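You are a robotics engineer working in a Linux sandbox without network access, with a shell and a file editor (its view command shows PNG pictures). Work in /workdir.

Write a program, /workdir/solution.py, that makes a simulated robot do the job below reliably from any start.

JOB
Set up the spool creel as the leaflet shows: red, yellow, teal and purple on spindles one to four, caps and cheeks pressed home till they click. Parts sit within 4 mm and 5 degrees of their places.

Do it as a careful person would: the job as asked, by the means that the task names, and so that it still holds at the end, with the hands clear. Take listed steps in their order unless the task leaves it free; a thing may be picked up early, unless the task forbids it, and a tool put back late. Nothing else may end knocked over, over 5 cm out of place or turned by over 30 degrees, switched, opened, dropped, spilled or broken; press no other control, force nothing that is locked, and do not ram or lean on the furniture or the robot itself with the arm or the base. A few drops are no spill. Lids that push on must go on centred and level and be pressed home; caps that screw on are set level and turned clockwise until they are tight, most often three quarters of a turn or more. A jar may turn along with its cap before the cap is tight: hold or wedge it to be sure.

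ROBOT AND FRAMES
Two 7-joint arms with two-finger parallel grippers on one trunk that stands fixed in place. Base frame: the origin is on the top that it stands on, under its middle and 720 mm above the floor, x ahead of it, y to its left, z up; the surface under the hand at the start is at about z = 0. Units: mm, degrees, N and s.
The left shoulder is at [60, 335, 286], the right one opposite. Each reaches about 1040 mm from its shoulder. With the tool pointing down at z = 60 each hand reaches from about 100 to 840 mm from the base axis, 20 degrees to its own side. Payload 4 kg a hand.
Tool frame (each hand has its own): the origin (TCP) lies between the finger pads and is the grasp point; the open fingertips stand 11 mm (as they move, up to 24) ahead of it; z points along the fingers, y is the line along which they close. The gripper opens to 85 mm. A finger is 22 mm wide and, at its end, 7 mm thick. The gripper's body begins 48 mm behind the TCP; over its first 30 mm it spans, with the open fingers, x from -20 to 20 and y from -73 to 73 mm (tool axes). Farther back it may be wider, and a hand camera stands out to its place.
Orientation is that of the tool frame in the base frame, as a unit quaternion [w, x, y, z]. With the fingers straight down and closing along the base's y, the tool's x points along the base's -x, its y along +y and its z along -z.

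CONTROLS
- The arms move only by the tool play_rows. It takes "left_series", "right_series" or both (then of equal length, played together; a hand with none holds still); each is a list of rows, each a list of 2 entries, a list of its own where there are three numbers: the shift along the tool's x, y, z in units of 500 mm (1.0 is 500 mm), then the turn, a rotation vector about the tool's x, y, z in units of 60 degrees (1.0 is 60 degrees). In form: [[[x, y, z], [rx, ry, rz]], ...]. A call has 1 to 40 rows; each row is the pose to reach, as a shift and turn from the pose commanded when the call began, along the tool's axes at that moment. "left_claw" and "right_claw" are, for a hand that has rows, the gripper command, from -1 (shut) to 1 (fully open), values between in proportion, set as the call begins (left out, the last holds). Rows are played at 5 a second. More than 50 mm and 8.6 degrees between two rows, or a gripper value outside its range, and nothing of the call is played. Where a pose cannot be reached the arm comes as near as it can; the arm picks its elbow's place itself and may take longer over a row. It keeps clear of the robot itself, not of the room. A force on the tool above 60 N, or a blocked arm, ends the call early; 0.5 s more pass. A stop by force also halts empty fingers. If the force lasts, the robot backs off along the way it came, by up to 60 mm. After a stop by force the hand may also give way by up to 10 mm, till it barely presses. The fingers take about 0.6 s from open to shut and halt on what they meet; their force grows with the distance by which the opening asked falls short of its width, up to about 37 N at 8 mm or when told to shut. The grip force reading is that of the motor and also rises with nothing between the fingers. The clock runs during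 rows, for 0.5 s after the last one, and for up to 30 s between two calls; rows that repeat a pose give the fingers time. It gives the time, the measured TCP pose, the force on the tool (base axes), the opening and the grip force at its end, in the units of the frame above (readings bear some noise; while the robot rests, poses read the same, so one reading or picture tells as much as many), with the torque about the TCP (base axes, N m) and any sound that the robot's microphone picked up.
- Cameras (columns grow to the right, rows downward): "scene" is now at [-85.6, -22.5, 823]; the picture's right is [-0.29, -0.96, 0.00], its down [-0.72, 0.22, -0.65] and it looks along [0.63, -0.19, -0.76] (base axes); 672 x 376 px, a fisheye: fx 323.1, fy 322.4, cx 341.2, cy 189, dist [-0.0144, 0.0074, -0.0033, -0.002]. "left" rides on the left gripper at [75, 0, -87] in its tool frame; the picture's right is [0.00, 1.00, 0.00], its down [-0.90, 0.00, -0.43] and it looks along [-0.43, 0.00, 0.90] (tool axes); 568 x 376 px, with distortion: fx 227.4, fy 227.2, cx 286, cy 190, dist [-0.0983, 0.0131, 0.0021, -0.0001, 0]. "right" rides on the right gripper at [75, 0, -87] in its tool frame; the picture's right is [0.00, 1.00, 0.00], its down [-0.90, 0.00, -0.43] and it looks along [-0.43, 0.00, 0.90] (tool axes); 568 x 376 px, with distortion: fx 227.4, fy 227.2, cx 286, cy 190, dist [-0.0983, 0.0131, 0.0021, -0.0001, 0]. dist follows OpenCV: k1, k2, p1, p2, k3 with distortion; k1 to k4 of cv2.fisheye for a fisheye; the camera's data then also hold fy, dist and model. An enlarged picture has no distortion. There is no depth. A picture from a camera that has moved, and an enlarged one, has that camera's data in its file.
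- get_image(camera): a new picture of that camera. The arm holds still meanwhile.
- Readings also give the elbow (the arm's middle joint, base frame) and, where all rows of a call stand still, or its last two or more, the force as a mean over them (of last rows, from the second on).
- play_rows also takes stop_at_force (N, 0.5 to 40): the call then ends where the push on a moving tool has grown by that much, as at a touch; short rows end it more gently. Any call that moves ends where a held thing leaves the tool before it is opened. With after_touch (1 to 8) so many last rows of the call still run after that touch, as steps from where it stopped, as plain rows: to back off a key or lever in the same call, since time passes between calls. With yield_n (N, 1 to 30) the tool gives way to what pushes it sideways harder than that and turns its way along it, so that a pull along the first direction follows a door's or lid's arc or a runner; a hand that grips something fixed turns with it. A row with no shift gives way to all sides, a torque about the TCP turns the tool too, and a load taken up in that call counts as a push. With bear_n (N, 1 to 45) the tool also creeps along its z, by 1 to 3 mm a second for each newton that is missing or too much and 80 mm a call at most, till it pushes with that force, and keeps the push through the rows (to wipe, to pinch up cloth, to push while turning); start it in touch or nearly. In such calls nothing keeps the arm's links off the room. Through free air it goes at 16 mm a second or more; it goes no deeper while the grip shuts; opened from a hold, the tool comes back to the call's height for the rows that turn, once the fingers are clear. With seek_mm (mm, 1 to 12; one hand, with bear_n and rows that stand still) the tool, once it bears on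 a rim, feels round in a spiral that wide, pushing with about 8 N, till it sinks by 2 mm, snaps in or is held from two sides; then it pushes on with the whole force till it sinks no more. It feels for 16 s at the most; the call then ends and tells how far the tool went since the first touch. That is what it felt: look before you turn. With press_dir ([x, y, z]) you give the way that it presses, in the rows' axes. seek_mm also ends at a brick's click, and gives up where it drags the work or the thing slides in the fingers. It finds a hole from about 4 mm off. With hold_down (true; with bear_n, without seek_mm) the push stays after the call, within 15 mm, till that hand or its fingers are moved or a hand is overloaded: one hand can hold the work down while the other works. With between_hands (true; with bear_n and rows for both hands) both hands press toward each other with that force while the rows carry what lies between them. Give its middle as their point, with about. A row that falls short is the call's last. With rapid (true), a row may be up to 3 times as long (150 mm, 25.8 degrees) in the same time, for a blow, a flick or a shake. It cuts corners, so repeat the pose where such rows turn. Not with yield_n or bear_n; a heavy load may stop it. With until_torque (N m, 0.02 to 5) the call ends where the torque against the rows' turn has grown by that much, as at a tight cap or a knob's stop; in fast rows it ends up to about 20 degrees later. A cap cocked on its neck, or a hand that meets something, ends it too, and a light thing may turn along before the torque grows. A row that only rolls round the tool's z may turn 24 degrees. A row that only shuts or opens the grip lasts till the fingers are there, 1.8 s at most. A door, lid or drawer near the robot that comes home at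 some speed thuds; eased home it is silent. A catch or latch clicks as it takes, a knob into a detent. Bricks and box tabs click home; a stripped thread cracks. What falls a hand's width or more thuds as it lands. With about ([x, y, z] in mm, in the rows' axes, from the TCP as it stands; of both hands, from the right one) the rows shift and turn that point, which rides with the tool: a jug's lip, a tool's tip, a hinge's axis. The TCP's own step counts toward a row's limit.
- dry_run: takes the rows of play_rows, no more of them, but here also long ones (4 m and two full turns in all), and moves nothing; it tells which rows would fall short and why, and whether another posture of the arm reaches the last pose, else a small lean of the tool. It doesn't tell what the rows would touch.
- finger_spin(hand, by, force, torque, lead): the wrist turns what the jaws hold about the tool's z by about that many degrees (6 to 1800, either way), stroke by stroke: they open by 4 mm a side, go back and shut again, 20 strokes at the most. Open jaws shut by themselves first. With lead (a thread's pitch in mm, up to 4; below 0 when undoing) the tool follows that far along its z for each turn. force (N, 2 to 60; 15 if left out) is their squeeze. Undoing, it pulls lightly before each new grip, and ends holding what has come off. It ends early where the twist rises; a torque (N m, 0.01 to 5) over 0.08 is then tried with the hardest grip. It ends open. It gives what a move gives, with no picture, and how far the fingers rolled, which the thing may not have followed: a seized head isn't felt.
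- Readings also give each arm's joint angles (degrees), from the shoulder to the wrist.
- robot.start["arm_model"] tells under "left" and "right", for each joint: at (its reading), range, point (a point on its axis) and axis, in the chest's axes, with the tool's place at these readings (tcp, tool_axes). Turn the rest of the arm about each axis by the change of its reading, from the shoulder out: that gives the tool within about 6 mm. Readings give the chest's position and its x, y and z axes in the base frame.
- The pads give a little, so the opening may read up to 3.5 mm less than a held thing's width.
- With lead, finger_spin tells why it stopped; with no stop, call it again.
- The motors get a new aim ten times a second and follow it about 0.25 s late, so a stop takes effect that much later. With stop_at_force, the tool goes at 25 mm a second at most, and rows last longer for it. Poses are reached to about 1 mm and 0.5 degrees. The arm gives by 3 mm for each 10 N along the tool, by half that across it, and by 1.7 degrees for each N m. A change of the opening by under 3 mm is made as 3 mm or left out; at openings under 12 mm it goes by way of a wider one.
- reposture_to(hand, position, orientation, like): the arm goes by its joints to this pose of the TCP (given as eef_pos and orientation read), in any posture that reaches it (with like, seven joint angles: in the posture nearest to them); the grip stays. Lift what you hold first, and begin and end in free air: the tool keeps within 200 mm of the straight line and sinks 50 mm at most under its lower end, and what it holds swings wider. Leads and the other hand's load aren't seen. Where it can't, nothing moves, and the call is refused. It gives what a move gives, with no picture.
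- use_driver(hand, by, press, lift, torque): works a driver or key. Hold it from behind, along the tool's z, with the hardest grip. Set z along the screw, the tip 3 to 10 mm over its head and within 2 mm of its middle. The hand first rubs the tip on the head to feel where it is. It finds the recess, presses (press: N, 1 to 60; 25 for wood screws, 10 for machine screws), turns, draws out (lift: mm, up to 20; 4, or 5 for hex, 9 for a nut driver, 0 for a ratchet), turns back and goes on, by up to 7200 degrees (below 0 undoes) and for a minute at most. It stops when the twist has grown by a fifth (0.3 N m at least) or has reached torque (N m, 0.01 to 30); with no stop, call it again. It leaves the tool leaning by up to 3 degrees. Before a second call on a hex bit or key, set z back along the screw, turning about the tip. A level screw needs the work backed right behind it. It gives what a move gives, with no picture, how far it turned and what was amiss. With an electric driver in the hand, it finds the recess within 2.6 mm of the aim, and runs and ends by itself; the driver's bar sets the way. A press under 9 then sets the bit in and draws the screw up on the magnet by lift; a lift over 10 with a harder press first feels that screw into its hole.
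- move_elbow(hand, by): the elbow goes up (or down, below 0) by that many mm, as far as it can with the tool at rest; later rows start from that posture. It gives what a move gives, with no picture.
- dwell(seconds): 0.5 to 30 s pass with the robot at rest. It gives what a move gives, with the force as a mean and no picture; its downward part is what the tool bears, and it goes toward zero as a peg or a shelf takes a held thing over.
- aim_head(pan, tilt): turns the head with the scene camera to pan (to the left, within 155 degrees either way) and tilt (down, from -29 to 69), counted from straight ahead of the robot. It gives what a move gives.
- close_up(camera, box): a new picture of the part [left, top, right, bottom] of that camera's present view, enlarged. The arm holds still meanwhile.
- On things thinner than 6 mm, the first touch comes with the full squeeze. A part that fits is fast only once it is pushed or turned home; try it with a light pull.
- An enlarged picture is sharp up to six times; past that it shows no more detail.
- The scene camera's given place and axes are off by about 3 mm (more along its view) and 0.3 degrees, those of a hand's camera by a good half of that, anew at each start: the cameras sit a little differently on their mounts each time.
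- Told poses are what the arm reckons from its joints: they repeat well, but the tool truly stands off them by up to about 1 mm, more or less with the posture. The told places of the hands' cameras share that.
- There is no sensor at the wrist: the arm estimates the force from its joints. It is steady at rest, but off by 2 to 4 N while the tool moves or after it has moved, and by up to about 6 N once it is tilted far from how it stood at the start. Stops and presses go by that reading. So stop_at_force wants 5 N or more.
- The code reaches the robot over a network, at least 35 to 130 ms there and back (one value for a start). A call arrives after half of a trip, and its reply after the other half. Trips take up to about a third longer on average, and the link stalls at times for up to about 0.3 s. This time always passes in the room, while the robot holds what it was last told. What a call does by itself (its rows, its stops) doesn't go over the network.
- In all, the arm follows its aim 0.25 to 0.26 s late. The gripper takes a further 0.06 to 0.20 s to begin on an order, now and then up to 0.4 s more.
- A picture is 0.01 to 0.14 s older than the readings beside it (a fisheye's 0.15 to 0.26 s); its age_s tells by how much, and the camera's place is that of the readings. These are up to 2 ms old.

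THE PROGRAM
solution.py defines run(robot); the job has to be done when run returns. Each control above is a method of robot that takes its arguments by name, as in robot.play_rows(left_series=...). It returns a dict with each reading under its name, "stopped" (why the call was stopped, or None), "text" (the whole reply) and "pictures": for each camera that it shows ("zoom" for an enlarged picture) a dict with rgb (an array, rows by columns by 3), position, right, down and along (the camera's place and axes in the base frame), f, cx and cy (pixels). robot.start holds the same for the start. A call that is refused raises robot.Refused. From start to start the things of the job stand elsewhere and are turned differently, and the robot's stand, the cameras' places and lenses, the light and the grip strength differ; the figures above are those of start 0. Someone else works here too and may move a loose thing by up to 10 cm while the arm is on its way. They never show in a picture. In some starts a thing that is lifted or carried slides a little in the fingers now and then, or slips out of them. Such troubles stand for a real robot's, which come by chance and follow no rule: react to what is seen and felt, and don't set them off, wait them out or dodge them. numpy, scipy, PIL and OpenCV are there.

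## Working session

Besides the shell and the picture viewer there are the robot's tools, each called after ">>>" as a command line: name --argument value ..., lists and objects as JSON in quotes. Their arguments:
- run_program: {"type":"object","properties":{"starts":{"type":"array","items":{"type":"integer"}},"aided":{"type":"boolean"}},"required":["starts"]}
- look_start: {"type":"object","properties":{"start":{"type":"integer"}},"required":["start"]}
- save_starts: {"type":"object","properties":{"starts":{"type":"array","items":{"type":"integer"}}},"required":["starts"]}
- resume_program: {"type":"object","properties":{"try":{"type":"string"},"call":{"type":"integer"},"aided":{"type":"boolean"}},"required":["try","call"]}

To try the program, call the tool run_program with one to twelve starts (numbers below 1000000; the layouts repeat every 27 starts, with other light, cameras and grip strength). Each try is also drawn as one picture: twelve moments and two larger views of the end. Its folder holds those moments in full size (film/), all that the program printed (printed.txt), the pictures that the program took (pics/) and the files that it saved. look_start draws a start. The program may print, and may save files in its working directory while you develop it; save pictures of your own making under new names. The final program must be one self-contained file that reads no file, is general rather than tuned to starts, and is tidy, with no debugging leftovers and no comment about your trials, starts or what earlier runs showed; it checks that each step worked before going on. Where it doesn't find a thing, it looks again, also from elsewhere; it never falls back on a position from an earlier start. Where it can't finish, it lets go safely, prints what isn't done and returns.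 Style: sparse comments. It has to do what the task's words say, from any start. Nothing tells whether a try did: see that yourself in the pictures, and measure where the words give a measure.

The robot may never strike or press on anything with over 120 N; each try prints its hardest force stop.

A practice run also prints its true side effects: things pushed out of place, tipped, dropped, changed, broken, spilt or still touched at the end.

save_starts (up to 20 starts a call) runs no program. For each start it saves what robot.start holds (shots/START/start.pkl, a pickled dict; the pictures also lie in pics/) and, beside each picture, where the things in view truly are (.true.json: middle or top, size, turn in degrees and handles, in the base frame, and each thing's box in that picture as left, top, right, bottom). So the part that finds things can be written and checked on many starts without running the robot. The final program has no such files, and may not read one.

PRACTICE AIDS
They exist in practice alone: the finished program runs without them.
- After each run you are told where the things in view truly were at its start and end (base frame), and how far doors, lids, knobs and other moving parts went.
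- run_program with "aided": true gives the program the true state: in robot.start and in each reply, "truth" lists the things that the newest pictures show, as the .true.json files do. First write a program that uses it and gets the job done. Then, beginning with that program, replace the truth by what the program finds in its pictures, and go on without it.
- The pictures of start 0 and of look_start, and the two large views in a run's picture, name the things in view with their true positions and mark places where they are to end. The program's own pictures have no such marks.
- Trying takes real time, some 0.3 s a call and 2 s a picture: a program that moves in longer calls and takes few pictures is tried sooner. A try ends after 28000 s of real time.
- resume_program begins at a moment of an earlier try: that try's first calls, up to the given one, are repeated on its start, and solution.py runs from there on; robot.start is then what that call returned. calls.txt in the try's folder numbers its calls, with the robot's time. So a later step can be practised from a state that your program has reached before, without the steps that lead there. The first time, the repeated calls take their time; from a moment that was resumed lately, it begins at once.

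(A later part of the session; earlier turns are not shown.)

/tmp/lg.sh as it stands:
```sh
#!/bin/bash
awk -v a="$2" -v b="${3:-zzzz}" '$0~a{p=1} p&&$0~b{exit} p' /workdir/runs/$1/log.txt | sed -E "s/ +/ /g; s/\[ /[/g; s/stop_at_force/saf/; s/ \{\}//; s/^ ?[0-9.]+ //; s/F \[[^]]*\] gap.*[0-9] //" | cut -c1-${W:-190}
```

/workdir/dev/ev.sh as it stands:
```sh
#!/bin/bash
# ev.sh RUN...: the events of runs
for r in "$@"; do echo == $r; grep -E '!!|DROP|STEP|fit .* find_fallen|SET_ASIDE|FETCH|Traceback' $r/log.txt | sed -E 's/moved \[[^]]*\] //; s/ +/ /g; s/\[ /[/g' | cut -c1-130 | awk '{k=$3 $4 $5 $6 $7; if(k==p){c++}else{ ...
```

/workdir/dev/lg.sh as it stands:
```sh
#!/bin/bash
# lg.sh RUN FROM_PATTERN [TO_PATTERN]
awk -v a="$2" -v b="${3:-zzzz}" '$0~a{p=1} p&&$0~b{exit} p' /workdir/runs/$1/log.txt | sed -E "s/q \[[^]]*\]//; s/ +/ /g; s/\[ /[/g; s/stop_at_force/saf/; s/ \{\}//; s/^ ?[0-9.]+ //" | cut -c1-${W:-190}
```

```bash
cd /workdir && sed -i 's/SET_ASIDE|FETCH/SET_ASIDE|DRAG|HAND_OVER|FETCH/' dev/ev.sh; dev/ev.sh runs/031_*; W=170 dev/lg.sh 031_start28 'DROP' | grep -v 'ranked\|swing\|genexpr\|check_load ' | head -120
```

```text
== runs/031_start28
 212.1 #93 STEP reed 
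 234.9 #104 DROP reed [327.4 -596.05 135.19]
 237.9 #106 !! aim Lost the reed was dropped
 259.1 #112 fit 79 find_fallen reed share 0.98 at [326.94 -595.78 15.17] 3.7 err [0.94 1.22 -1.03]
 272.5 #118 FETCH reed right 
 373.5 #176 !! insert Awkward the reed doesn't find its way in
 374.9 #177 SET_ASIDE right 
 414.7 #187 fit 114 find_fallen reed share 0.93 at [401.37 -160.17 -1.11] 89.6 err [0.37 0.83 -1.31]
 414.7 #187 FETCH reed left 
== runs/031_start30
 226.4 #97 STEP reed 
 261.3 #110 DROP reed [376.94 -182.43 180.78]
 264.4 #112 !! aim Lost the reed was dropped
 285.3 #117 fit 73 find_fallen reed share 0.96 at [377.76 -178.46 24.01] 38.4 err [-0.33 0.71 -0.42]
 298.3 #123 FETCH reed left 
 321.2 #134 HAND_OVER left
== runs/031_start32
 0.0 #0 STEP cheek 
 175.6 #84 !! insert Awkward the cheek doesn't find its way in
 177.6 #85 SET_ASIDE right 
 225.4 #97 fit 42 find_fallen cheek share 0.87 at [361.95 -236.48 15.4 ] 89.5 err [0.95 0.52 1.05]
 225.4 #97 FETCH cheek left 
 276.8 #119 STEP cheek 
 353.4 #166 !! insert Awkward the cheek doesn't find its way in
 355.4 #167 SET_ASIDE right 
 387.2 #177 fit 77 find_fallen cheek share 0.84 at [364.21 -242.22 13.4 ] 45.1 err [191.21 -212.22 -10.95]
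 400.0 #183 FETCH cheek left 
 443.9 #207 !! press Hiccup the arm falls short
 470.6 #222 STEP reed 
 511.5 #236 DROP reed [279.6 -216.27 168.23]
 514.7 #238 !! aim Lost the reed was dropped
 545.4 #245 fit 115 find_fallen reed share 0.97 at [360.74 -265.63 7.78] 57.3 err [1.83 1.02 -0.22]
 545.4 #245 FETCH reed left 
 570.8 #255 HAND_OVER left
== runs/031_start35
 220.3 #100 STEP reed 
 255.3 #113 DROP reed [355.81 -345.1 169.1 ]
 258.5 #115 !! aim Lost the reed was dropped
 273.8 #119 fit 54 find_fallen reed share 0.95 at [396.98 -416.36 23.73] 41.1 err [-0.24 -0.13 -1.2 ]
 287.5 #125 FETCH reed right 
 321.4 #138 HAND_OVER right
== runs/031_start38
 195.4 #91 STEP reed 
 237.1 #104 DROP reed [318.23 -435.01 108.27]
 240.2 #106 !! aim Lost the reed was dropped
 259.6 #112 fit 63 find_fallen reed share 0.99 at [319.2 -434.86 15.96] -3.9 err [0.2 0.14 -0.24]
 267.0 #116 FETCH reed right 
== runs/031_start40
 0.0 #0 STEP cheek 
 41.6 #19 !! calibrate Hiccup the views of the base disagree
 91.5 #40 FETCH cheek left 
 212.2 #100 STEP reed 
 246.0 #113 DROP reed [331.81 -485.64 121.16]
 249.1 #115 !! aim Lost the reed was dropped
 270.0 #121 fit 94 find_fallen reed share 0.81 at [333.66 -488.37 36.21] 24.4 err [0.92 -1.33 1.21]
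 278.3 #125 FETCH reed right 
 298.9 #136 HAND_OVER right
#104 DROP reed [327.4 -596.05 135.19]
#105 play r _travel2 3 {'right_claw': -0.39} [330.6 -595.8 162. ] F [0.2 -1.5 1. ] gap 26.0 0.1 {'heard': 'thud'} 
#106 play r _travel2 4 {'right_claw': -1.0} [330.6 -595.8 161.9] F [0.3 -1.5 1.2] gap 0.0 22.2 
#106 !! aim Lost the reed was dropped
#106 RECOVER 
#107 play r rise 2 [330.7 -595.7 164. ] F [1.1 -2.1 0.5] gap 0.0 22.2 
#107 HUNT reed
#108 repo r travel 0 [302. -595.4 301.8] F [-0.9 -0.5 1.1] gap 0.0 21.9 
#109 FIND_FALLEN right reed 
#112 fit 79 find_fallen reed share 0.98 moved [0.02 -0.34 -0.06 -0. -0. 0.05] at [326.94 -595.78 15.17] 3.7 err [0.94 1.22 -1.03]
#112 STUDY board
#117 fit 80 fitted board share 1.00 moved [5.3 6.63 -0.33 -0.01 -0.01 -0.18] at [329.75 214.24 -0.33] -4.2 err 
#118 take_stock 0.8s was0.94@303,215,16 was0.94@249,219,16 was0.95@356,211,16 was0.95@410,207,16 cap0.81@389,370,0 tea0.73@506,84,0 pur0.77@425,57,0 yel0.85@250,59,0 red0
#118 TAKE reed 
#118 pick 0.1s (np.float64(6.9), 'right', [-24.0, 28.0, 15.0, 96.0, 7.0, 72.0, -141.0], 'spin', 0, 'tilt', 20, 'w', 6)
#118 FETCH reed right 
#123 play r fetch 1 {'right_claw': -0.55} [333.2 -595.8 194. ] F [0.9 -1.1 2.6] gap 18.8 0.0 
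#124 fit 81 fetch* reed share 0.98 moved [0.35 -0.33 -0.16 -0. 0. 0.16] at [327.28 -595.75 15.07] 3.8 err [1.28 1.25 -1.13]
#125 play r approach 7 {'saf': 10} [330.5 -595.9 114.7] F [0.5 -1.1 1.4] gap 18.8 0.0 
#126 fit 82 fetch* reed share 0.96 moved [-0.08 -0.07 -0.22 -0. 0. 0.02] at [327.2 -595.83 14.86] 3.8 err [1.2 1.17 -1.34]
#127 play r approach 6 {'saf': 10} [330.4 -594.9 71.8] F [1.2 0.3 0.7] gap 18.8 0.0 
#128 play r fetch 2 {'right_claw': -1.0} [330.5 -595.2 71.8] F [0.6 -0.9 0.7] gap 6.0 26.0 
#129 play r fetch 2 {'saf': 20} [330.6 -595.3 87.5] F [-0.2 -2.5 0.1] gap 6.0 25.5 
#130 play r fetch 7 [331.2 -596.3 195.6] F [-0.6 -1.4 -0.6] gap 6.0 25.7 
#130 AIM right 
#133 fit 83 check_load* reed share 0.94 moved [-0.92 -0.59 -0.53 0.32 0.07 0.21] at [270.78 -167.69 134.32] 97.6 err [-0.07 0.34 -1.88]
#134 fit 91 fitted base share 0.91 moved [0.16 -0.74 -0.04 0.01 -0.01 0.04] at [248.6 -163.12 -0.04] 97.6 err [1.6 0.87 -0.24]
#134 INSERT right 
#135 play r approach 5 {'saf': 10} [287. -154.1 146.4] F [-0.5 -1. -0.7] gap 6.0 26.0 
#136 play r settle 3 [287. -154. 144.1] F [-0.5 -0.7 0.5] gap 6.0 25.2 
#137 play r insert 22 {'saf': 8} [286.9 -155.2 135. ] F [0.8 -4.3 1.2] gap 6.0 25.9 STOP
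#138 play r insert 2 [286.7 -154.8 139.6] F [1.4 -5.7 0. ] gap 6.0 26.0 
#139 play r settle 3 [286.5 -150.8 144.8] F [-0.3 -1.1 1.2] gap 6.0 26.0 
#140 play r settle 3 [286.4 -151.9 143.8] F [1.4 -2.3 0.7] gap 6.0 25.3 
#141 play r insert 22 {'saf': 8} [287. -151. 138.6] F [0.1 -0.7 0. ] gap 6.0 26.4 STOP
#142 play r insert 2 [286.8 -151.6 143.5] F [0.8 -0.2 -1.3] gap 6.0 26.0 
#143 play r settle 3 [287.2 -156.4 143.7] F [0.9 -1.7 -0.4] gap 6.0 26.0 
#144 play r settle 3 [287.3 -155.2 143.8] F [0. -0.8 -0.1] gap 6.0 25.7 
#145 play r settle 3 [287.3 -156.1 144.3] F [0.6 -1.2 0.4] gap 6.0 26.0 
#146 play r insert 22 {'saf': 8} [286.9 -157.1 130.4] F [0.5 -3.2 0.1] gap 6.0 26.0 STOP
#147 play r insert 2 [286.8 -156.8 135.2] F [-0.7 -4.1 -0.5] gap 6.0 26.3 
#148 play r settle 3 [285.5 -156.1 143.7] F [1.8 -7.8 -1. ] gap 6.0 25.9 
#149 play r settle 3 [284.9 -156.2 143.8] F [3.3 -10.9 -0.3] gap 6.0 25.8 
#150 play r settle 3 [284.9 -156. 143.4] F [4.7 -14.6 -2.2] gap 6.0 25.5 
#151 play r insert 22 {'saf': 8} [285. -148.9 118.6] F [1. -3.7 0.3] gap 6.0 25.8 STOP
#152 play r insert 10 {'saf': 15, 'yield_n': 3} [285.1 -148.9 118.5] F [-0.2 -2.7 0.7] gap 6.0 26.2 STOP
#153 play r insert 2 [285.2 -149. 123.4] F [-0.5 -0.6 0.7] gap 6.0 25.5 
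#154 play r settle 4 [287.3 -149.6 143.5] F [-2.4 7.7 -3.5] gap 6.0 26.0 
#155 play r settle 3 [289.1 -151.4 145. ] F [-3.7 10.4 -2.5] gap 6.0 25.6 
#156 play r settle 3 [289.2 -152.8 143.6] F [-3.8 12.4 -2.9] gap 6.0 26.3 
#157 play r insert 22 {'saf': 8} [289.5 -156.6 134.8] F [-0.8 -1.7 1.7] gap 6.0 26.0 STOP
#158 play r insert 2 [289.3 -156.7 139.7] F [-0.2 -1.1 2.5] gap 6.0 25.6 
#159 play r settle 3 [284.9 -152.2 143.9] F [-0.5 -2.3 0.2] gap 6.0 26.5 
#160 play r insert 22 {'saf': 8} [285.7 -151. 138.1] F [-0.7 -2.1 3.2] gap 6.0 25.6 STOP
#161 play r insert 2 [284.9 -152. 142.9] F [-0.8 -0.8 0.4] gap 6.0 26.0 
#162 play r settle 3 [288.9 -154.9 144.3] F [-0.2 -0.6 0.6] gap 6.0 25.4 
#163 play r settle 3 [289.3 -155.8 143.9] F [0.5 -0.1 0.2] gap 6.0 26.2 
#164 play r insert 22 {'saf': 8} [289.5 -155. 129.6] F [-1.8 1.1 -0.8] gap 6.0 25.4 STOP
#165 play r insert 13 {'saf': 15, 'yield_n': 3} [289. -152.1 122.9] F [-1. 0. 2.2] gap 6.0 25.9 STOP
#166 play r insert 2 [289.1 -151.9 127.6] F [-1.1 -1.3 0.5] gap 6.0 25.8 
#167 play r settle 4 [288.7 -152.1 144.5] F [-0.3 -0.7 0. ] gap 6.0 25.4 
#168 play r settle 3 [288.6 -151.3 144.3] F [0.5 -1.4 -0.3] gap 6.0 25.9 
#169 play r insert 22 {'saf': 8} [288.5 -150. 119. ] F [0.1 1.5 -0.3] gap 6.0 25.5 STOP
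#170 play r insert 10 {'saf': 15, 'yield_n': 3} [288.4 -148.2 114.9] F [-0.4 -2.2 2.5] gap 6.0 25.9 STOP
#171 play r insert 2 [288.7 -148.1 119.8] F [0.5 -2.2 0.3] gap 6.0 25.6 
#172 play r settle 4 [286.1 -150.7 144.2] F [-0.9 10. -1.9] gap 6.0 25.8 
#173 play r settle 3 [286.5 -153.5 143.9] F [3.7 12.9 -3.3] gap 6.4 25.4 
#174 play r settle 3 [285.8 -155.9 144. ] F [2.9 13.7 -4.1] gap 6.4 25.8 
#175 play r insert 22 {'saf': 8} [286.7 -161. 133. ] F [0.6 -0.9 1.1] gap 6.0 25.9 STOP
#176 play r insert 2 [286.6 -161. 137.4] F [2.5 -0.7 -0.8] gap 6.0 25.7 
#176 !! insert Awkward the reed doesn't find its way in
#176 RECOVER 
#177 play r rise 4 [285.9 -161.3 197.1] F [0.1 -1.9 0.2] gap 6.0 25.8 
#177 SET_ASIDE right 
#178 repo r travel 0 [330.5 -133.8 217. ] F [-0.1 -2. -1.3] gap 6.0 25.7 
#179 repo r travel 0 [428.3 -146.9 193.1] F [-1.3 -2.2 -2.1] gap 6.0 24.9 
#180 play r approach 9 {'saf': 10} [400.5 -164.2 87.4] F [-0.5 -2.5 -0.7] gap 6.0 25.6 
#181 play r set_aside 10 {'saf': 7} [401. -163. 54.] F [-0.8 -0.9 5. ] gap 6.0 25.6 
#182 play r let_go 3 {'right_claw': -0.69} [400.9 -163.1 53.9] F [-0.6 -1.4 1.4] gap 12.8 0.1 
#183 play r rise 7 [400.8 -164.5 163.5] F [-1.5 -1.4 -0.3] gap 12.8 0.0 
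#183 HUNT reed
#184 repo r travel 0 [393.9 -138.2 301.4] F [-1.3 -1. 0.3] gap 12.8 0.2 
#185 FIND_FALLEN right reed 
#186 repo r travel 0 [431.4 -158.8 192.5] F [-0.9 -1.8 1.5] gap 12.8 0.0 
#187 fit 114 find_fallen reed share 0.93 moved [0.05 0.01 -0. -0. 0. 0.02] at [401.37 -160.17 -1.11] 89.6 err [0.37 0.83 -1.31]
#187 TAKE reed 
#187 pick 0.1s (np.float64(3.0), 'left', [55.0, 44.0, 0.0, 61.0, 0.0, 75.0, 35.0], 'spin', 0, 'tilt', 0, 'w', 6)
#187 FETCH reed left 
#192 play l fetch 1 {'left_claw': -0.55} [399.7 -161.4 195.8] F [-1. 2.3 -0.2] gap 19.6 0.0 
#193 fit 115 fetch* reed share 0.94 moved [-0.15 -0.48 0.34 0. -0. 0.34] at [401.86 -160.38 -0.77] 89.9 err [0.86 0.62 -0.97]
#194 play l approach 8 {'saf': 10} [402.1 -160.3 96.9] F [0.3 1.1 0.9] gap 19.6 0.1 
#195 fit 116 fetch* reed share 0.95 moved [0.05 0.07 0.23 0. -0. -0.04] at [401.79 -160.33 -0.54] 89.9 err [0.79 0.67 -0.74]
#196 play l approach 5 {'saf': 10} [402.5 -160.1 57.5] F [-0.4 0.4 1.8] gap 19.6 0.0 
#197 play l fetch 2 {'left_claw': -1.0} [402.5 -160.1 57.5] F [-0.6 0.6 1.8] gap 6.0 25.7 
#198 play l fetch 2 {'saf': 20} [401.6 -160.4 71.6] F [-1.6 1.3 1.1] gap 6.0 25.8 
#199 play l fetch 8 [401.8 -159.6 196.8] F [-1.1 1.6 0.1] gap 6.0 26.2 
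#199 AIM left 
#200 repo l travel 0 [266.9 -176.5 196. ] F [0.2 1.6 -0.4] gap 6.0 25.6 
#201 fit 117 check_load* reed share 0.97 moved [0.52 -1.05 -2.66 0.29 -0.03 0.22] at [267.75 -176.26 135.29] 97.6 err [0.9 1.83 0.09]
#202 fit 125 fitted base share 0.90 moved [-4.67 -0.66 -0.31 0.02 0. -0.88] at [249.87 -167.67 -0.31] 96.7 err [0.88 1.34 -0.51]
#202 INSERT left 
#203 play l approach 6 {'saf': 10} [288.7 -163. 148.3] F [0.1 1.1 -0.3] gap 6.0 25.9 
#204 play l settle 3 [288.7 -163.4 147.6] F [0.5 1. -0.3] gap 6.0 26.3 
#205 play l settle 3 [287.8 -163.5 146.8] F [0.6 1. 0.3] gap 6.0 26.3 
#206 play l settle 3 [289.1 -163.6 146.5] F [0. 0.9 0.5] gap 6.0 25.9 
#207 play l insert 22 {'saf': 8} [288.5 -163.6 98.2] F [-0.2 1.7 0.2] gap 6.0 25.3 STOP
#207 insert 0.0s height 1.3
#208 play l let_go 3 {'left_claw': -0.69} [288.5 -163.6 98.2] F [0. 1.8 0.9] gap 12.8 0.1 
#209 play l rise 5 [288.6 -163.5 162.6] F [-0.6 1.8 1. ] gap 12.8 0.0 
#209 EXAMINE left reed
#210 fit 126 examine* reed share 1.00 moved [-0.48 -0.1 0.4 0.47 -0.05 -0.12] at [289.75 -163.47 36.9 ] 96.6 err [1.01 1.53 -0.31]
#211 repo l travel 0 [225.9 -124.8 216.8] F [-1.8 3.2 -1.1] gap 12.8 0.0 
#212 fit 127 examine* reed share 0.98 moved [-1.48 -0.64 -0.12 -0.04 0.02 -0.1 ] at [290.4 -164.4 36.38] 96.6 err [1.38 0.6 -0.82]
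#212 examine 0.5s off 1.6 reed
#212 attempt 2.3s ok
#212 WITHDRAW
#215 repo r travel 0 [319.2 -329.2 1005.8] F [0. -3. 4.3] gap 12.8 0.1 
```

```bash
cd /workdir; ls src dev runs | head -120; wc -l src/*.py; cat dev/build.sh
```

```text
dev:
b1.py
base.py
build.sh
c1.py
c2.py
crop.py
drop.py
e1.py
e2.py
e3.py
err.py
ev.sh
f1.py
f2.py
f3.py
f4.py
f5.py
heights.py
k1.py
kin0.py
lg.sh
lib.py
loads.py
log.py
mc.py
meas.py
mg.py
mont.py
p1.py
p2.py
p3.py
py
resume.sh
s1.py
s2.py
s3.py
s4.py
s5.py
sub.py
t1.py
t2.py
t3.py
t4.py
t5.py
t6.py
t7.py
x1.py
x2.py

runs:
002_start1
003_start0
004_start0
005_start0
006_start0
007_start0
008_start0
009_start0
009_start1
009_start11
009_start12
009_start13
009_start14
009_start16
009_start17
009_start18
009_start19
009_start3
009_start7
010_start0
011_start0
011_start11
011_start3
012_start3
013_start3
014_start1
014_start2
014_start3
014_start4
015_start2
016_start3
017_start3
018_start3
019_start0
019_start5
019_start6
019_start7
019_start8
019_start9
020_start5
021_start10
021_start11
021_start12
021_start13
021_start14
021_start15
021_start16
021_start9
022_start10
022_start13
022_start15
022_start16
022_start17
022_start18
022_start19
022_start9
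023_start10
024_start10
024_start19
024_start3
025_start27
025_start28
025_start29
025_start30
026_start31
026_start32
026_start33
026_start34
026_start35
  205 src/a_geom.py
   37 src/b_parts.py
  181 src/c_view.py
   83 src/c_xfind.py
  120 src/d_arm.py
  150 src/e_hand.py
  280 src/f_bench.py
  253 src/g_plan.py
  487 src/h_job.py
 1796 total
#!/bin/bash
# build.sh [extra files]: library plus a development script
cd /workdir; cat src/?_*.py "$@" > solution.py
```

```bash
cd /workdir; cat src/h_job.py
```

```text
# ---------------------------------------------------------------- looking for things

class Lookout:
    def __init__(self, robot, bench, planner):
        self.robot, self.bench, self.planner, self.hands = robot, bench, planner, bench.hands
        self.vantages = []

    def overview(self):
        """Three enlarged pictures of the head's camera that cover the table."""
        eye = self.robot.get_image(camera="scene")["pictures"]["scene"]
        K = np.array([[eye["f"], 0, eye["cx"]], [0, eye["fy"], eye["cy"]], [0, 0, 1]])
        axes, views = np.array([eye[k] for k in ("right", "down", "along")]), []
        for y in (-480, 0, 480):
            points = (grid((-40, 720), (y - 380, y + 380), 380.0).reshape(1, -1, 3) - eye["position"]) @ axes.T
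            pixels = cv2.fisheye.projectPoints(points, np.zeros(3), np.zeros(3), K, np.array(eye["dist"], float))[0][0]
            box = np.clip([pixels.min(0), pixels.max(0)], 0, eye["rgb"].shape[1::-1]).astype(int).ravel().tolist()
            views.append(View(self.robot.close_up(camera="scene", box=box)["pictures"]["zoom"]))
        return views

    def survey(self):
        for hand in self.hands:
            hand.swing(hand.joints, PARKED)
        self.hands[0].call("aim_head", pan=0, tilt=69)
        views = self.overview()
        self.bench.find_fixtures(views)
        self.bench.find_walls(views)
        self.bench.take_stock(views)

    def prepare(self):
        """Whatever is still missing of the first survey and the cameras' calibration."""
        bench = self.bench
        if not bench.fixtures:
            self.survey()
        self.search(lambda: len(bench.fixtures) == len(FIXTURES), bench.spots.mean(0))
        if len(bench.fixtures) < len(FIXTURES):
            raise Hopeless("a part of the kit is not to be seen")
        for hand in self.hands:
            if not hand.calibrated:
                self.calibrate(hand)

    def look_at(self, point, distance, hands=None, seen_from=(), part=None):
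        """Brings the camera of the better placed hand over the point."""
        options = [(*self.planner.vantage(hand, point, distance, seen_from, part), hand) for hand in hands or self.hands]
        cost, posture, hand = min(options, key=lambda option: option[0])
        if not np.isfinite(cost):
            raise Hiccup("no camera gets a view of that place")
        self.planner.go(hand, posture)
        return hand

    def search(self, found, near, name=None, reach=None):
        """Looks over the table until found() holds, also for a fallen part of that name: over all that is within
        reach of a place, or else over what hasn't been seen yet."""
        bench = self.bench
        left = np.linalg.norm(bench.spots - near * [1, 1, 0], axis=1) < reach if reach else bench.unseen
        while not found() and left.any():
            spots = bench.spots[left]
            crowd = np.linalg.norm(spots[:, None] - spots, axis=2) < 150
            chosen = crowd[(np.minimum(crowd.sum(1), 20) / (200 + np.linalg.norm(spots - near, axis=1))).argmax()]
            left[np.flatnonzero(left)[chosen]] = False
            point = spots[chosen].mean(0)
            try:
                hand = self.look_at(point, 400, None, [T for p, T in self.vantages if np.linalg.norm(p - point) < 120])
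            except Hiccup:
                continue
            self.vantages.append((point, hand.pose))
            if len(bench.fixtures) < len(FIXTURES):
                bench.find_fixtures([hand.look()])
            view, area = self.scan(hand, point, 200)
            if not reach:
                bench.take_stock([view], *area)
            if name and not found():
                self.find_fallen(hand, view, name, area)

    def scan(self, hand, point, reach):
        area = about(point[0], reach), about(point[1], reach)
        return hand.look(grid(*area, reach).reshape(-1, 3)), area

    def second_view(self, hand, part):
        self.look_at(part.middle, 200 + part.solid.radius / 2, [hand], [hand.pose], part)
        return hand.look(part.corners(), 30)

    def find_fallen(self, hand, view, name, area):
        """Tries each way that the part might lie, level or propped up, and confirms the best from another side."""
        bench, things = self.bench, self.bench.things()

        def ranked(views, trials, least, overlap):
            results = []
            for part, spread, bonus in trials:
                pose, share = fit(views, part, spread, things)
                if share > least and bench.has_room_for(part.at(pose), overlap):
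                    results.append((share + bonus, (part.at(pose), spread, bonus)))
            return [trial for _, trial in sorted(results, key=lambda result: -result[0])]

        guesses = [new_part(name, guess) for guess in bench.guesses(view, name, *area)]
        trials = [(part, leeway(part, shifts, turns), bonus) for part in guesses if view.shows(part, things) > 0.3
                  for shifts, turns, bonus in (((4, 4, 0.7), (0, 0, 6), 0.08), ((5, 5, 4), (6, 6, 6), 0))]
        likely = ranked([view], trials, 0.6, 8)
        for _ in range(2):
            if likely:
                second = self.second_view(hand, likely[0][0])
                shown = [second.shows(trial[0], things) > 0.3 for trial in likely]
                closer = ranked([view, second], list(itertools.compress(likely, shown))[:8], 0.6, 8)
                for part, spread, _ in ranked([view, second], closer, 0.7, 3):
                    if fit([second], part, spread / 10, things)[1] > kind_of(name).least:
                        return bench.fallen.append(part)
                likely = [trial for trial, done in zip(likely[1:], shown[1:]) if not done]

    def hunt(self, lost):
        """Looks for a part around the place where it was last known."""
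        bench = self.bench
        bench.forget(lost)
        known = len(bench.named(lost.name))
        for reach in (110, 260):
            self.search(lambda: len(bench.named(lost.name)) > known, lost.middle, lost.name, reach)

    def find_again(self, hand, name, spread, company=()):
        """Fits a fixture, with the parts in its company, to a picture: where it was, or else where its colours are."""
        thing = self.bench.fixtures[name]
        view = hand.look(thing.corners(), 40)

        def fitted(pose, spread):
            thing.pose = pose
            mounted = [part for part in self.bench.assembled() if part.name in company]
            others = [t for t in self.bench.things(thing) if t.name not in company]
            return fit([view], [thing, *mounted], spread, [*others, hand.load] if hand.held else others)

        before = on_table(thing.pose)
        pose, share = fitted(before, spread)
        if share < 0.8:
            view = hand.look()
            for _, guess in PATTERNS[name].search([view], about(before[0, 3], 130), about(before[1, 3], 130)):
                other = fitted(guess, (8, 8, 1, 0.1, 0.1, 3))
                if other[1] > share + 0.1:
                    pose, share = other
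        thing.pose = on_table(pose) if share > 0.45 else before
        if share <= 0.45:
            raise Hiccup(f"the {name} doesn't show clearly")
        return pose, view

    def calibrate(self, hand):
        """Finds how the camera sits on its mount, from views of the base from four sides."""
        base, tools, seen = self.bench.base, [], []
        for _ in range(4):
            self.look_at(base.middle, 290, [hand], tools)
            tools.append(hand.pose)
            pose, view = self.find_again(hand, "base", (6, 6, 2, 0.3, 0.3, 2))
            seen.append(fit([view], base.at(pose), (1, 1, 2, 0.4, 0.4, 0.4), self.bench.things(base))[0])

        def misfit(x):
            X, B = pose_of(x[:6]), shift(*x[6:9]) @ turn(z=x[9]) @ shift(z=50)
            errors = [numbers(inv(B) @ W @ X @ inv(W) @ S @ shift(z=50)) / np.repeat([0.5, 0.1], 3)
                      for W, S in zip(tools, seen)]
            return np.r_[np.ravel(errors), x[:6] / np.repeat([2, 0.25], 3), x[8] / 0.7]

        best = least_squares(misfit, np.r_[np.zeros(6), base.pose[:3, 3], yaw_of(base.pose)])
        if np.abs(best.fun).max() > 4:
            raise Hiccup("the views of the base disagree")
        hand.correction, hand.calibrated = pose_of(best.x[:6]), True
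        base.pose = shift(*best.x[6:8]) @ turn(z=best.x[9])

    def study(self, name):
        """Measures the board or the rack from near by, with what is on it."""
        bench, fixture = self.bench, self.bench.fixtures[name]
        hand, before = self.look_at(fixture.middle, 330), fixture.pose
        bench.studied.add(name)
        self.find_again(hand, name, (7, 7, 0.5, 0.1, 0.1, 3))
        if name == "board":
            view, area = self.scan(hand, fixture.middle, 130)
            bench.take_stock([view], *area)
        else:
            for part in bench.racked:
                part.pose = fixture.pose @ inv(before) @ part.pose

    def next_part(self, name):
        """The part of that name to take next: one that has fallen, or else the one seen best."""
        bench = self.bench
        store = "rack" if any(part.name == name for part in bench.racked) else "board"
        if store not in bench.studied:
            self.study(store)
        for _ in range(3):
            self.search(lambda: bench.named(name), bench.base.middle, name)
            if bench.named(name):
                return max(bench.named(name), key=lambda part: round(bench.scores.get(part, 1), 1))
            bench.unseen[:] = True
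        raise Hopeless(f"no {name} is to be seen")

    def sight(self, hand, part):
        """Looks over the place of a loose part, and returns the part as it now stands."""
        if part not in self.bench.loose:
            return part
        known = len(self.bench.named(part.name))
        view, area = self.scan(hand, part.middle, 130)
        self.bench.take_stock([view], *area)
        for there in self.bench.named(part.name):
            if apart(there.pose, part.pose) < 22:
                return there
        if len(self.bench.named(part.name)) < known:
            raise Lost(part, "is gone")
        raise Hiccup(f"the {part.name} has been moved")

    def check_load(self, hand):
        """Measures how the part sits in the fingers."""
        load, kind = hand.load, kind_of(hand.held.name)
        across, swivel = hand.pose[:3, 1], (0.4, 1.2 if kind.free is ROUND else 0.5, 0.4)
        spread = leeway(load, kind.slide, swivel, np.array([np.cross(across, UP), across, UP]))
        view, tips = hand.look(load.corners(), 12), apply(hand.pose, fingertip(hand.gap) * UP)
        pose, share = best_fit([view], load, spread)
        for sag in np.arange(3, load.corners()[:, 2].max() - tips[2] - 6, 3):
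            slid = fit([view], load.at(shift(z=-sag) @ load.pose), spread)
            if slid[1] > share + 0.04:
                pose, share = slid
        if share < 0.5:
            raise Awkward(f"the {load.name} doesn't show in the fingers")
        hand.held = load.at(inv(hand.pose) @ pose)

    def examine(self, hand, part):
        """Measures a part that has been let go; a long or half hidden one from two sides."""
        kind, things = kind_of(part.name), self.bench.things(part)
        views = [hand.look(part.corners(), 15)]
        spread = np.multiply((0.8, 0.8, 1.2, 0.8, 0.8, 0.5), kind.free)
        pose, share = best_fit(views, part, spread, things)
        if kind.long or share < 0.8 or misplacement(part, pose) > SEATED or views[0].shows(part, things) < 0.3:
            pose, share = best_fit([*views, self.second_view(hand, part)], part, spread, things)
        if share < 0.6:
            raise Lost(part, "is not where it was let go")
        part.pose = pose


# ---------------------------------------------------------------- the job

SEATED = 3.0
TRIES = 20
HOPS = [(0, 0), (1, 0), (-1, 0), (0, 1), (0, -1), (1, 1), (-1, -1), (1, -1), (-1, 1)]


class Job:
    def __init__(self, robot):
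        reading, self.sounds = dict(robot.start), []
        self.hands = [Hand(robot, side, reading, self.sounds) for side in ("left", "right")]
        self.bench = Bench(self.hands)
        self.planner = Planner(self.bench)
        self.lookout = Lookout(robot, self.bench, self.planner)

    @property
    def holder(self):
        return next((hand for hand in self.hands if hand.held), None)

    @property
    def clicked(self):
        return self.sounds[-1:] == ["snap"]

    def fetch(self, part, hand, posture, spin, grasp):
        """Takes up a part, as planned."""
        bench, kind = self.bench, kind_of(part.name)
        self.planner.go(hand, posture)
        hand.open(grasp.opening, rest=1)
        part, views = self.lookout.sight(hand, part), []
        level = np.abs(part.pose[2, :3]).max() > 0.9999
        spread = leeway(part, (3, 3, 0.8), (0, 0, 2)) if level else leeway(part, (2, 2, 2), (2, 2, 2))
        if part in bench.racked:
            spread = np.multiply((3, 1.5, 0.7, 1.5, 0.2, 1), kind.free)
        for near in (False, True):
            views.append(hand.look(part.corners(), 15))
            pose, share = best_fit(views, part, spread, bench.things(part))
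            if share < 0.65 and (near or views[0].shows(part, bench.things(part)) > 0.3):
                raise Lost(part, "doesn't show clearly")
            part.pose = pose
            tool = part.pose @ spin @ grasp.pose
            track = upward(tool[None], lift_of(part))
            if not np.isfinite(self.planner.room_for(track, grasp.opening, part, least=-0.7)[0]):
                raise Hiccup(f"there is no room for the fingers at the {part.name}")
            height = 0 if near else part.corners()[:, 2].max() + 12 - hand.lowest(tool)
            hand.approach(shift(z=hand.pose[2, 3] - tool[2, 3]) @ tool, shift(z=height) @ tool, rest=2)
        hand.open(0, rest=2)
        held = inv(hand.pose) @ part.pose @ spin
        held[1, 3] = inv(grasp.pose)[1, 3]
        if abs(hand.gap - grasp.width + 1) > 4 or hand.move(shift(z=15) @ tool, stop_at_force=20)["stopped"]:
            hand.open(grasp.opening)
            raise Lost(part, "doesn't come with the fingers")
        bench.forget(part)
        hand.held, hand.grasp = part.at(held), grasp
        hand.move(shift(z=max(lift_of(part), 15)) @ tool)

    def aim(self, hand, seat):
        """Brings the load beside its seat and measures both. Returns the pose that the load has to reach."""
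        base, kind = self.bench.base, kind_of(hand.held.name)
        for _ in range(4):
            posture, goal = self.planner.place(hand, base.pose @ seat)
            planned, goal = goal @ inv(hand.held.pose), inv(base.pose) @ goal
            self.planner.go(hand, posture)
            self.lookout.check_load(hand)
            pose, _ = self.lookout.find_again(hand, "base", (4, 4, 0.7, 0.1, 0.1, 1), ["cheek"] * kind.long)
            if np.all(np.abs(numbers(inv(planned) @ pose @ goal @ inv(hand.held.pose))) < 8):
                break
        pose = shift(z=pose[2, 3]) @ on_table(pose)
        if not kind.long:
            mouth = apply(pose @ seat, [(x, y, kind.entry - d) for x in (-22, 22) for y in (-22, 22) for d in (0, 20)])
            pose = fit([hand.look(mouth)], base.at(pose), (0.5, 0.5, 0.2, 0, 0, 0), [*self.bench.things(base), hand.load])[0]
        return pose @ goal

    def insert(self, hand, goal):
        """Lowers the load gently into its seat; if it lands on the rim, it tries again a little to each side."""
        kind, let_go = kind_of(hand.held.name), hand.grasp.let_go
        seated = goal @ inv(hand.held.pose)
        inside, deep = seated[2, 3] + kind.entry - 10, seated[2, 3] + max(let_go + 4, 0.4 * kind.entry)
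        hand.approach(shift(z=hand.pose[2, 3] - seated[2, 3]) @ seated, shift(z=kind.entry + 6) @ seated)
        for hop in HOPS:
            tool = shift(*goal[:2, :2] @ hop * kind.hop) @ seated
            hand.settle(shift(z=kind.entry + 4) @ tool)
            hand.move(*[shift(z=(let_go or -3) + z) @ tool for z in np.linspace(7, 0, 6)], step=3.0, stop_at_force=8)
            if deep < hand.pose[2, 3] < inside:
                hand.move(shift(z=seated[2, 3] + let_go - hand.pose[2, 3]) @ hand.pose, step=3.0, stop_at_force=15, yield_n=3)
            if hand.pose[2, 3] < deep:
                return
            hand.move(shift(z=5) @ hand.pose)
        raise Awkward(f"the {hand.held.name} doesn't find its way in")

    def let_go(self, hand, pose):
        """Leaves the load at that pose, and returns it."""
        part, hand.held = hand.held.at(pose), None
        self.bench.fallen.append(part)
        hand.open(hand.grasp.width + kind_of(part.name).slack, rest=3)
        self.rise(hand)
        return part

    def rise(self, hand):
        by = CARRY - hand.lowest(hand.pose)
        if by > 2:
            hand.move(shift(z=by) @ hand.pose)

    def touch(self, hand, posture, tool):
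        """Sets the shut fingertips on a part."""
        hand.open(0, rest=1)
        self.planner.go(hand, posture)
        hand.approach(shift(z=10) @ tool)
        hand.move(shift(z=-8) @ tool, step=4.0, stop_at_force=8)

    def bear(self, hand, force, way=np.eye(4), rest=1):
        hand.move(way @ hand.pose, step=4.0, rest=rest, bear_n=force, press_dir=(-UP @ hand.pose[:3, :3]).tolist())

    def leave(self, hand):
        hand.move(shift(z=15) @ hand.pose)
        self.rise(hand)
        hand.open(50, rest=1)

    def press(self, part):
        """Presses a part from above until it clicks. Returns the hand."""
        hand, posture, tool = self.planner.pressing(part)
        self.touch(hand, posture, tool)
        for force in (30, 45):
            if not self.clicked:
                self.bear(hand, force, rest=7)
        self.leave(hand)
        return hand

    def drag(self, part):
        """Draws a part that is hemmed in into the clear."""
        hand, posture, tool, way = self.planner.dragging(part)
        self.touch(hand, posture, tool)
        self.bear(hand, 6, way)
        self.leave(hand)
        part.pose = way @ part.pose

    def hand_over(self, giver):
        """The other hand takes the load in mid-air, in the grasp that suits its seat."""
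        taker, grasp = next(hand for hand in self.hands if hand is not giver), kind_of(giver.held.name).grasps[0]
        held, ready, spin = self.planner.meeting(giver, taker, grasp)
        self.planner.go(giver, held)
        taker.open(grasp.opening, rest=1)
        self.planner.travel(taker, ready)
        load, screens = giver.load, [Thing(fingers(round(giver.gap)), giver.pose), *giver.links()[:3]]
        pose, share = best_fit([taker.look(load.corners(), 15)], load, (2, 2, 2, 2, 2, 2), screens)
        if share < 0.6:
            raise Awkward(f"the {load.name} doesn't show in the fingers")
        taker.approach(pose @ spin @ grasp.pose @ shift(z=-45), pose @ spin @ grasp.pose)
        taker.open(0, rest=2)
        if abs(taker.gap - grasp.width + 1) > 4:
            taker.open(grasp.opening)
            taker.move(taker.pose @ shift(z=-100))
            raise Awkward(f"the {load.name} doesn't pass to the other hand")
        giver.held, taker.held, taker.grasp = None, load.at(inv(grasp.pose)), grasp
        giver.open(giver.grasp.opening, rest=3)
        giver.move(giver.pose @ shift(z=-100))

    def set_aside(self, hand, rests):
        """Sets the load down on the first of these resting places that the arm can reach."""
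        for rest in rests:
            with contextlib.suppress(Awkward):
                posture, goal = self.planner.place(hand, rest)
                self.planner.go(hand, posture)
                tool = goal @ inv(hand.held.pose)
                hand.approach(shift(z=hand.pose[2, 3] - tool[2, 3]) @ tool, shift(z=30) @ tool)
                hand.move(shift(z=-5) @ tool, step=4.0, stop_at_force=7)
                return self.let_go(hand, goal)
        raise Hiccup(f"there is no place to set the {hand.held.name} down")

    def take(self, part, seat):
        """Fetches a part in a grasp that suits its seat, if need be by way of the other hand or a better place."""
        cost, *plan = self.planner.pick(part, seat)
        if np.isfinite(cost):
            return self.fetch(part, *plan)
        cost, *plan = self.planner.pick(part, part.pose)
        if np.isfinite(cost) and part.name == "reed" and lean_of(part.pose) > 45:
            self.fetch(part, *plan)
            self.lookout.check_load(self.holder)
            return self.hand_over(self.holder)
        relay = self.planner.relay(part, seat) if np.isfinite(cost) else None
        if relay:
            self.fetch(part, *relay[1])
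            self.lookout.check_load(self.holder)
            self.set_aside(self.holder, relay[:1])
            raise Hiccup(f"the {part.name} had to be laid another way")
        if part in self.bench.fallen:
            self.drag(part)
        raise Lost(part, "lies where the fingers can't take it")

    def attempt(self, name, seat):
        bench, kind = self.bench, kind_of(name)

        def sits(part, pressed):
            return misplacement(part, bench.base.pose @ seat) < SEATED + 2 * (kind.clicks and not pressed)

        self.lookout.prepare()
        if not self.holder:
            part = self.lookout.next_part(name)
            if not sits(part, pressed=False):
                self.take(part, bench.base.pose @ seat)
        hand = self.holder
        if hand:
            self.insert(hand, self.aim(hand, seat))
            part = self.let_go(hand, bench.base.pose @ seat)
        self.lookout.examine(hand or self.lookout.look_at(part.middle, 250, part=part), part)
        if kind.clicks and not self.clicked and sits(part, pressed=False):
            self.lookout.examine(self.press(part.at(bench.base.pose @ seat)), part)
        if not sits(part, pressed=True):
            raise Hiccup(f"the {name} doesn't sit in its place")
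        if kind.clicks and not self.clicked:
            raise Hiccup(f"the {name} doesn't click")
        bench.forget(part)
        bench.placed.append(part.at(seat))

    def recover(self, trouble):
        self.planner.shunned += self.planner.tried
        for hand in self.hands:
            self.rise(hand)
        if isinstance(trouble, Awkward) and self.holder:
            self.lookout.hunt(self.set_aside(self.holder, self.planner.resting_places(self.holder.load)))
        if isinstance(trouble, Lost):
            self.lookout.hunt(trouble.part)

    def step(self, name, seat):
        self.sounds.clear()
        self.planner.shunned.clear()
        trouble = None
        for _ in range(TRIES):
            try:
                if trouble:
                    self.recover(trouble)
                return self.attempt(name, seat)
            except Hiccup as hiccup:
                trouble = hiccup
        raise Hopeless(str(trouble))

    def withdraw(self):
        """Sets down whatever is still held, and takes both hands clear."""
        for hand in self.hands:
            try:
                self.rise(hand)
                if hand.held:
                    self.set_aside(hand, self.planner.resting_places(hand.load))
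                self.planner.travel(hand, PARKED)
            except Hiccup as hiccup:
                print(f"The {hand.side} hand stays where it is: {hiccup}.")


def run(robot):
    job = Job(robot)
    try:
        while job.bench.remaining():
            job.step(*job.bench.remaining()[0])
    except Hopeless as reason:
        print(f"Stopped: {reason}.")
    job.withdraw()
    missing = [name for name, _ in job.bench.remaining()]
    print("Not done: " + ", ".join(missing) + "." if missing else "The creel is set up.")
```

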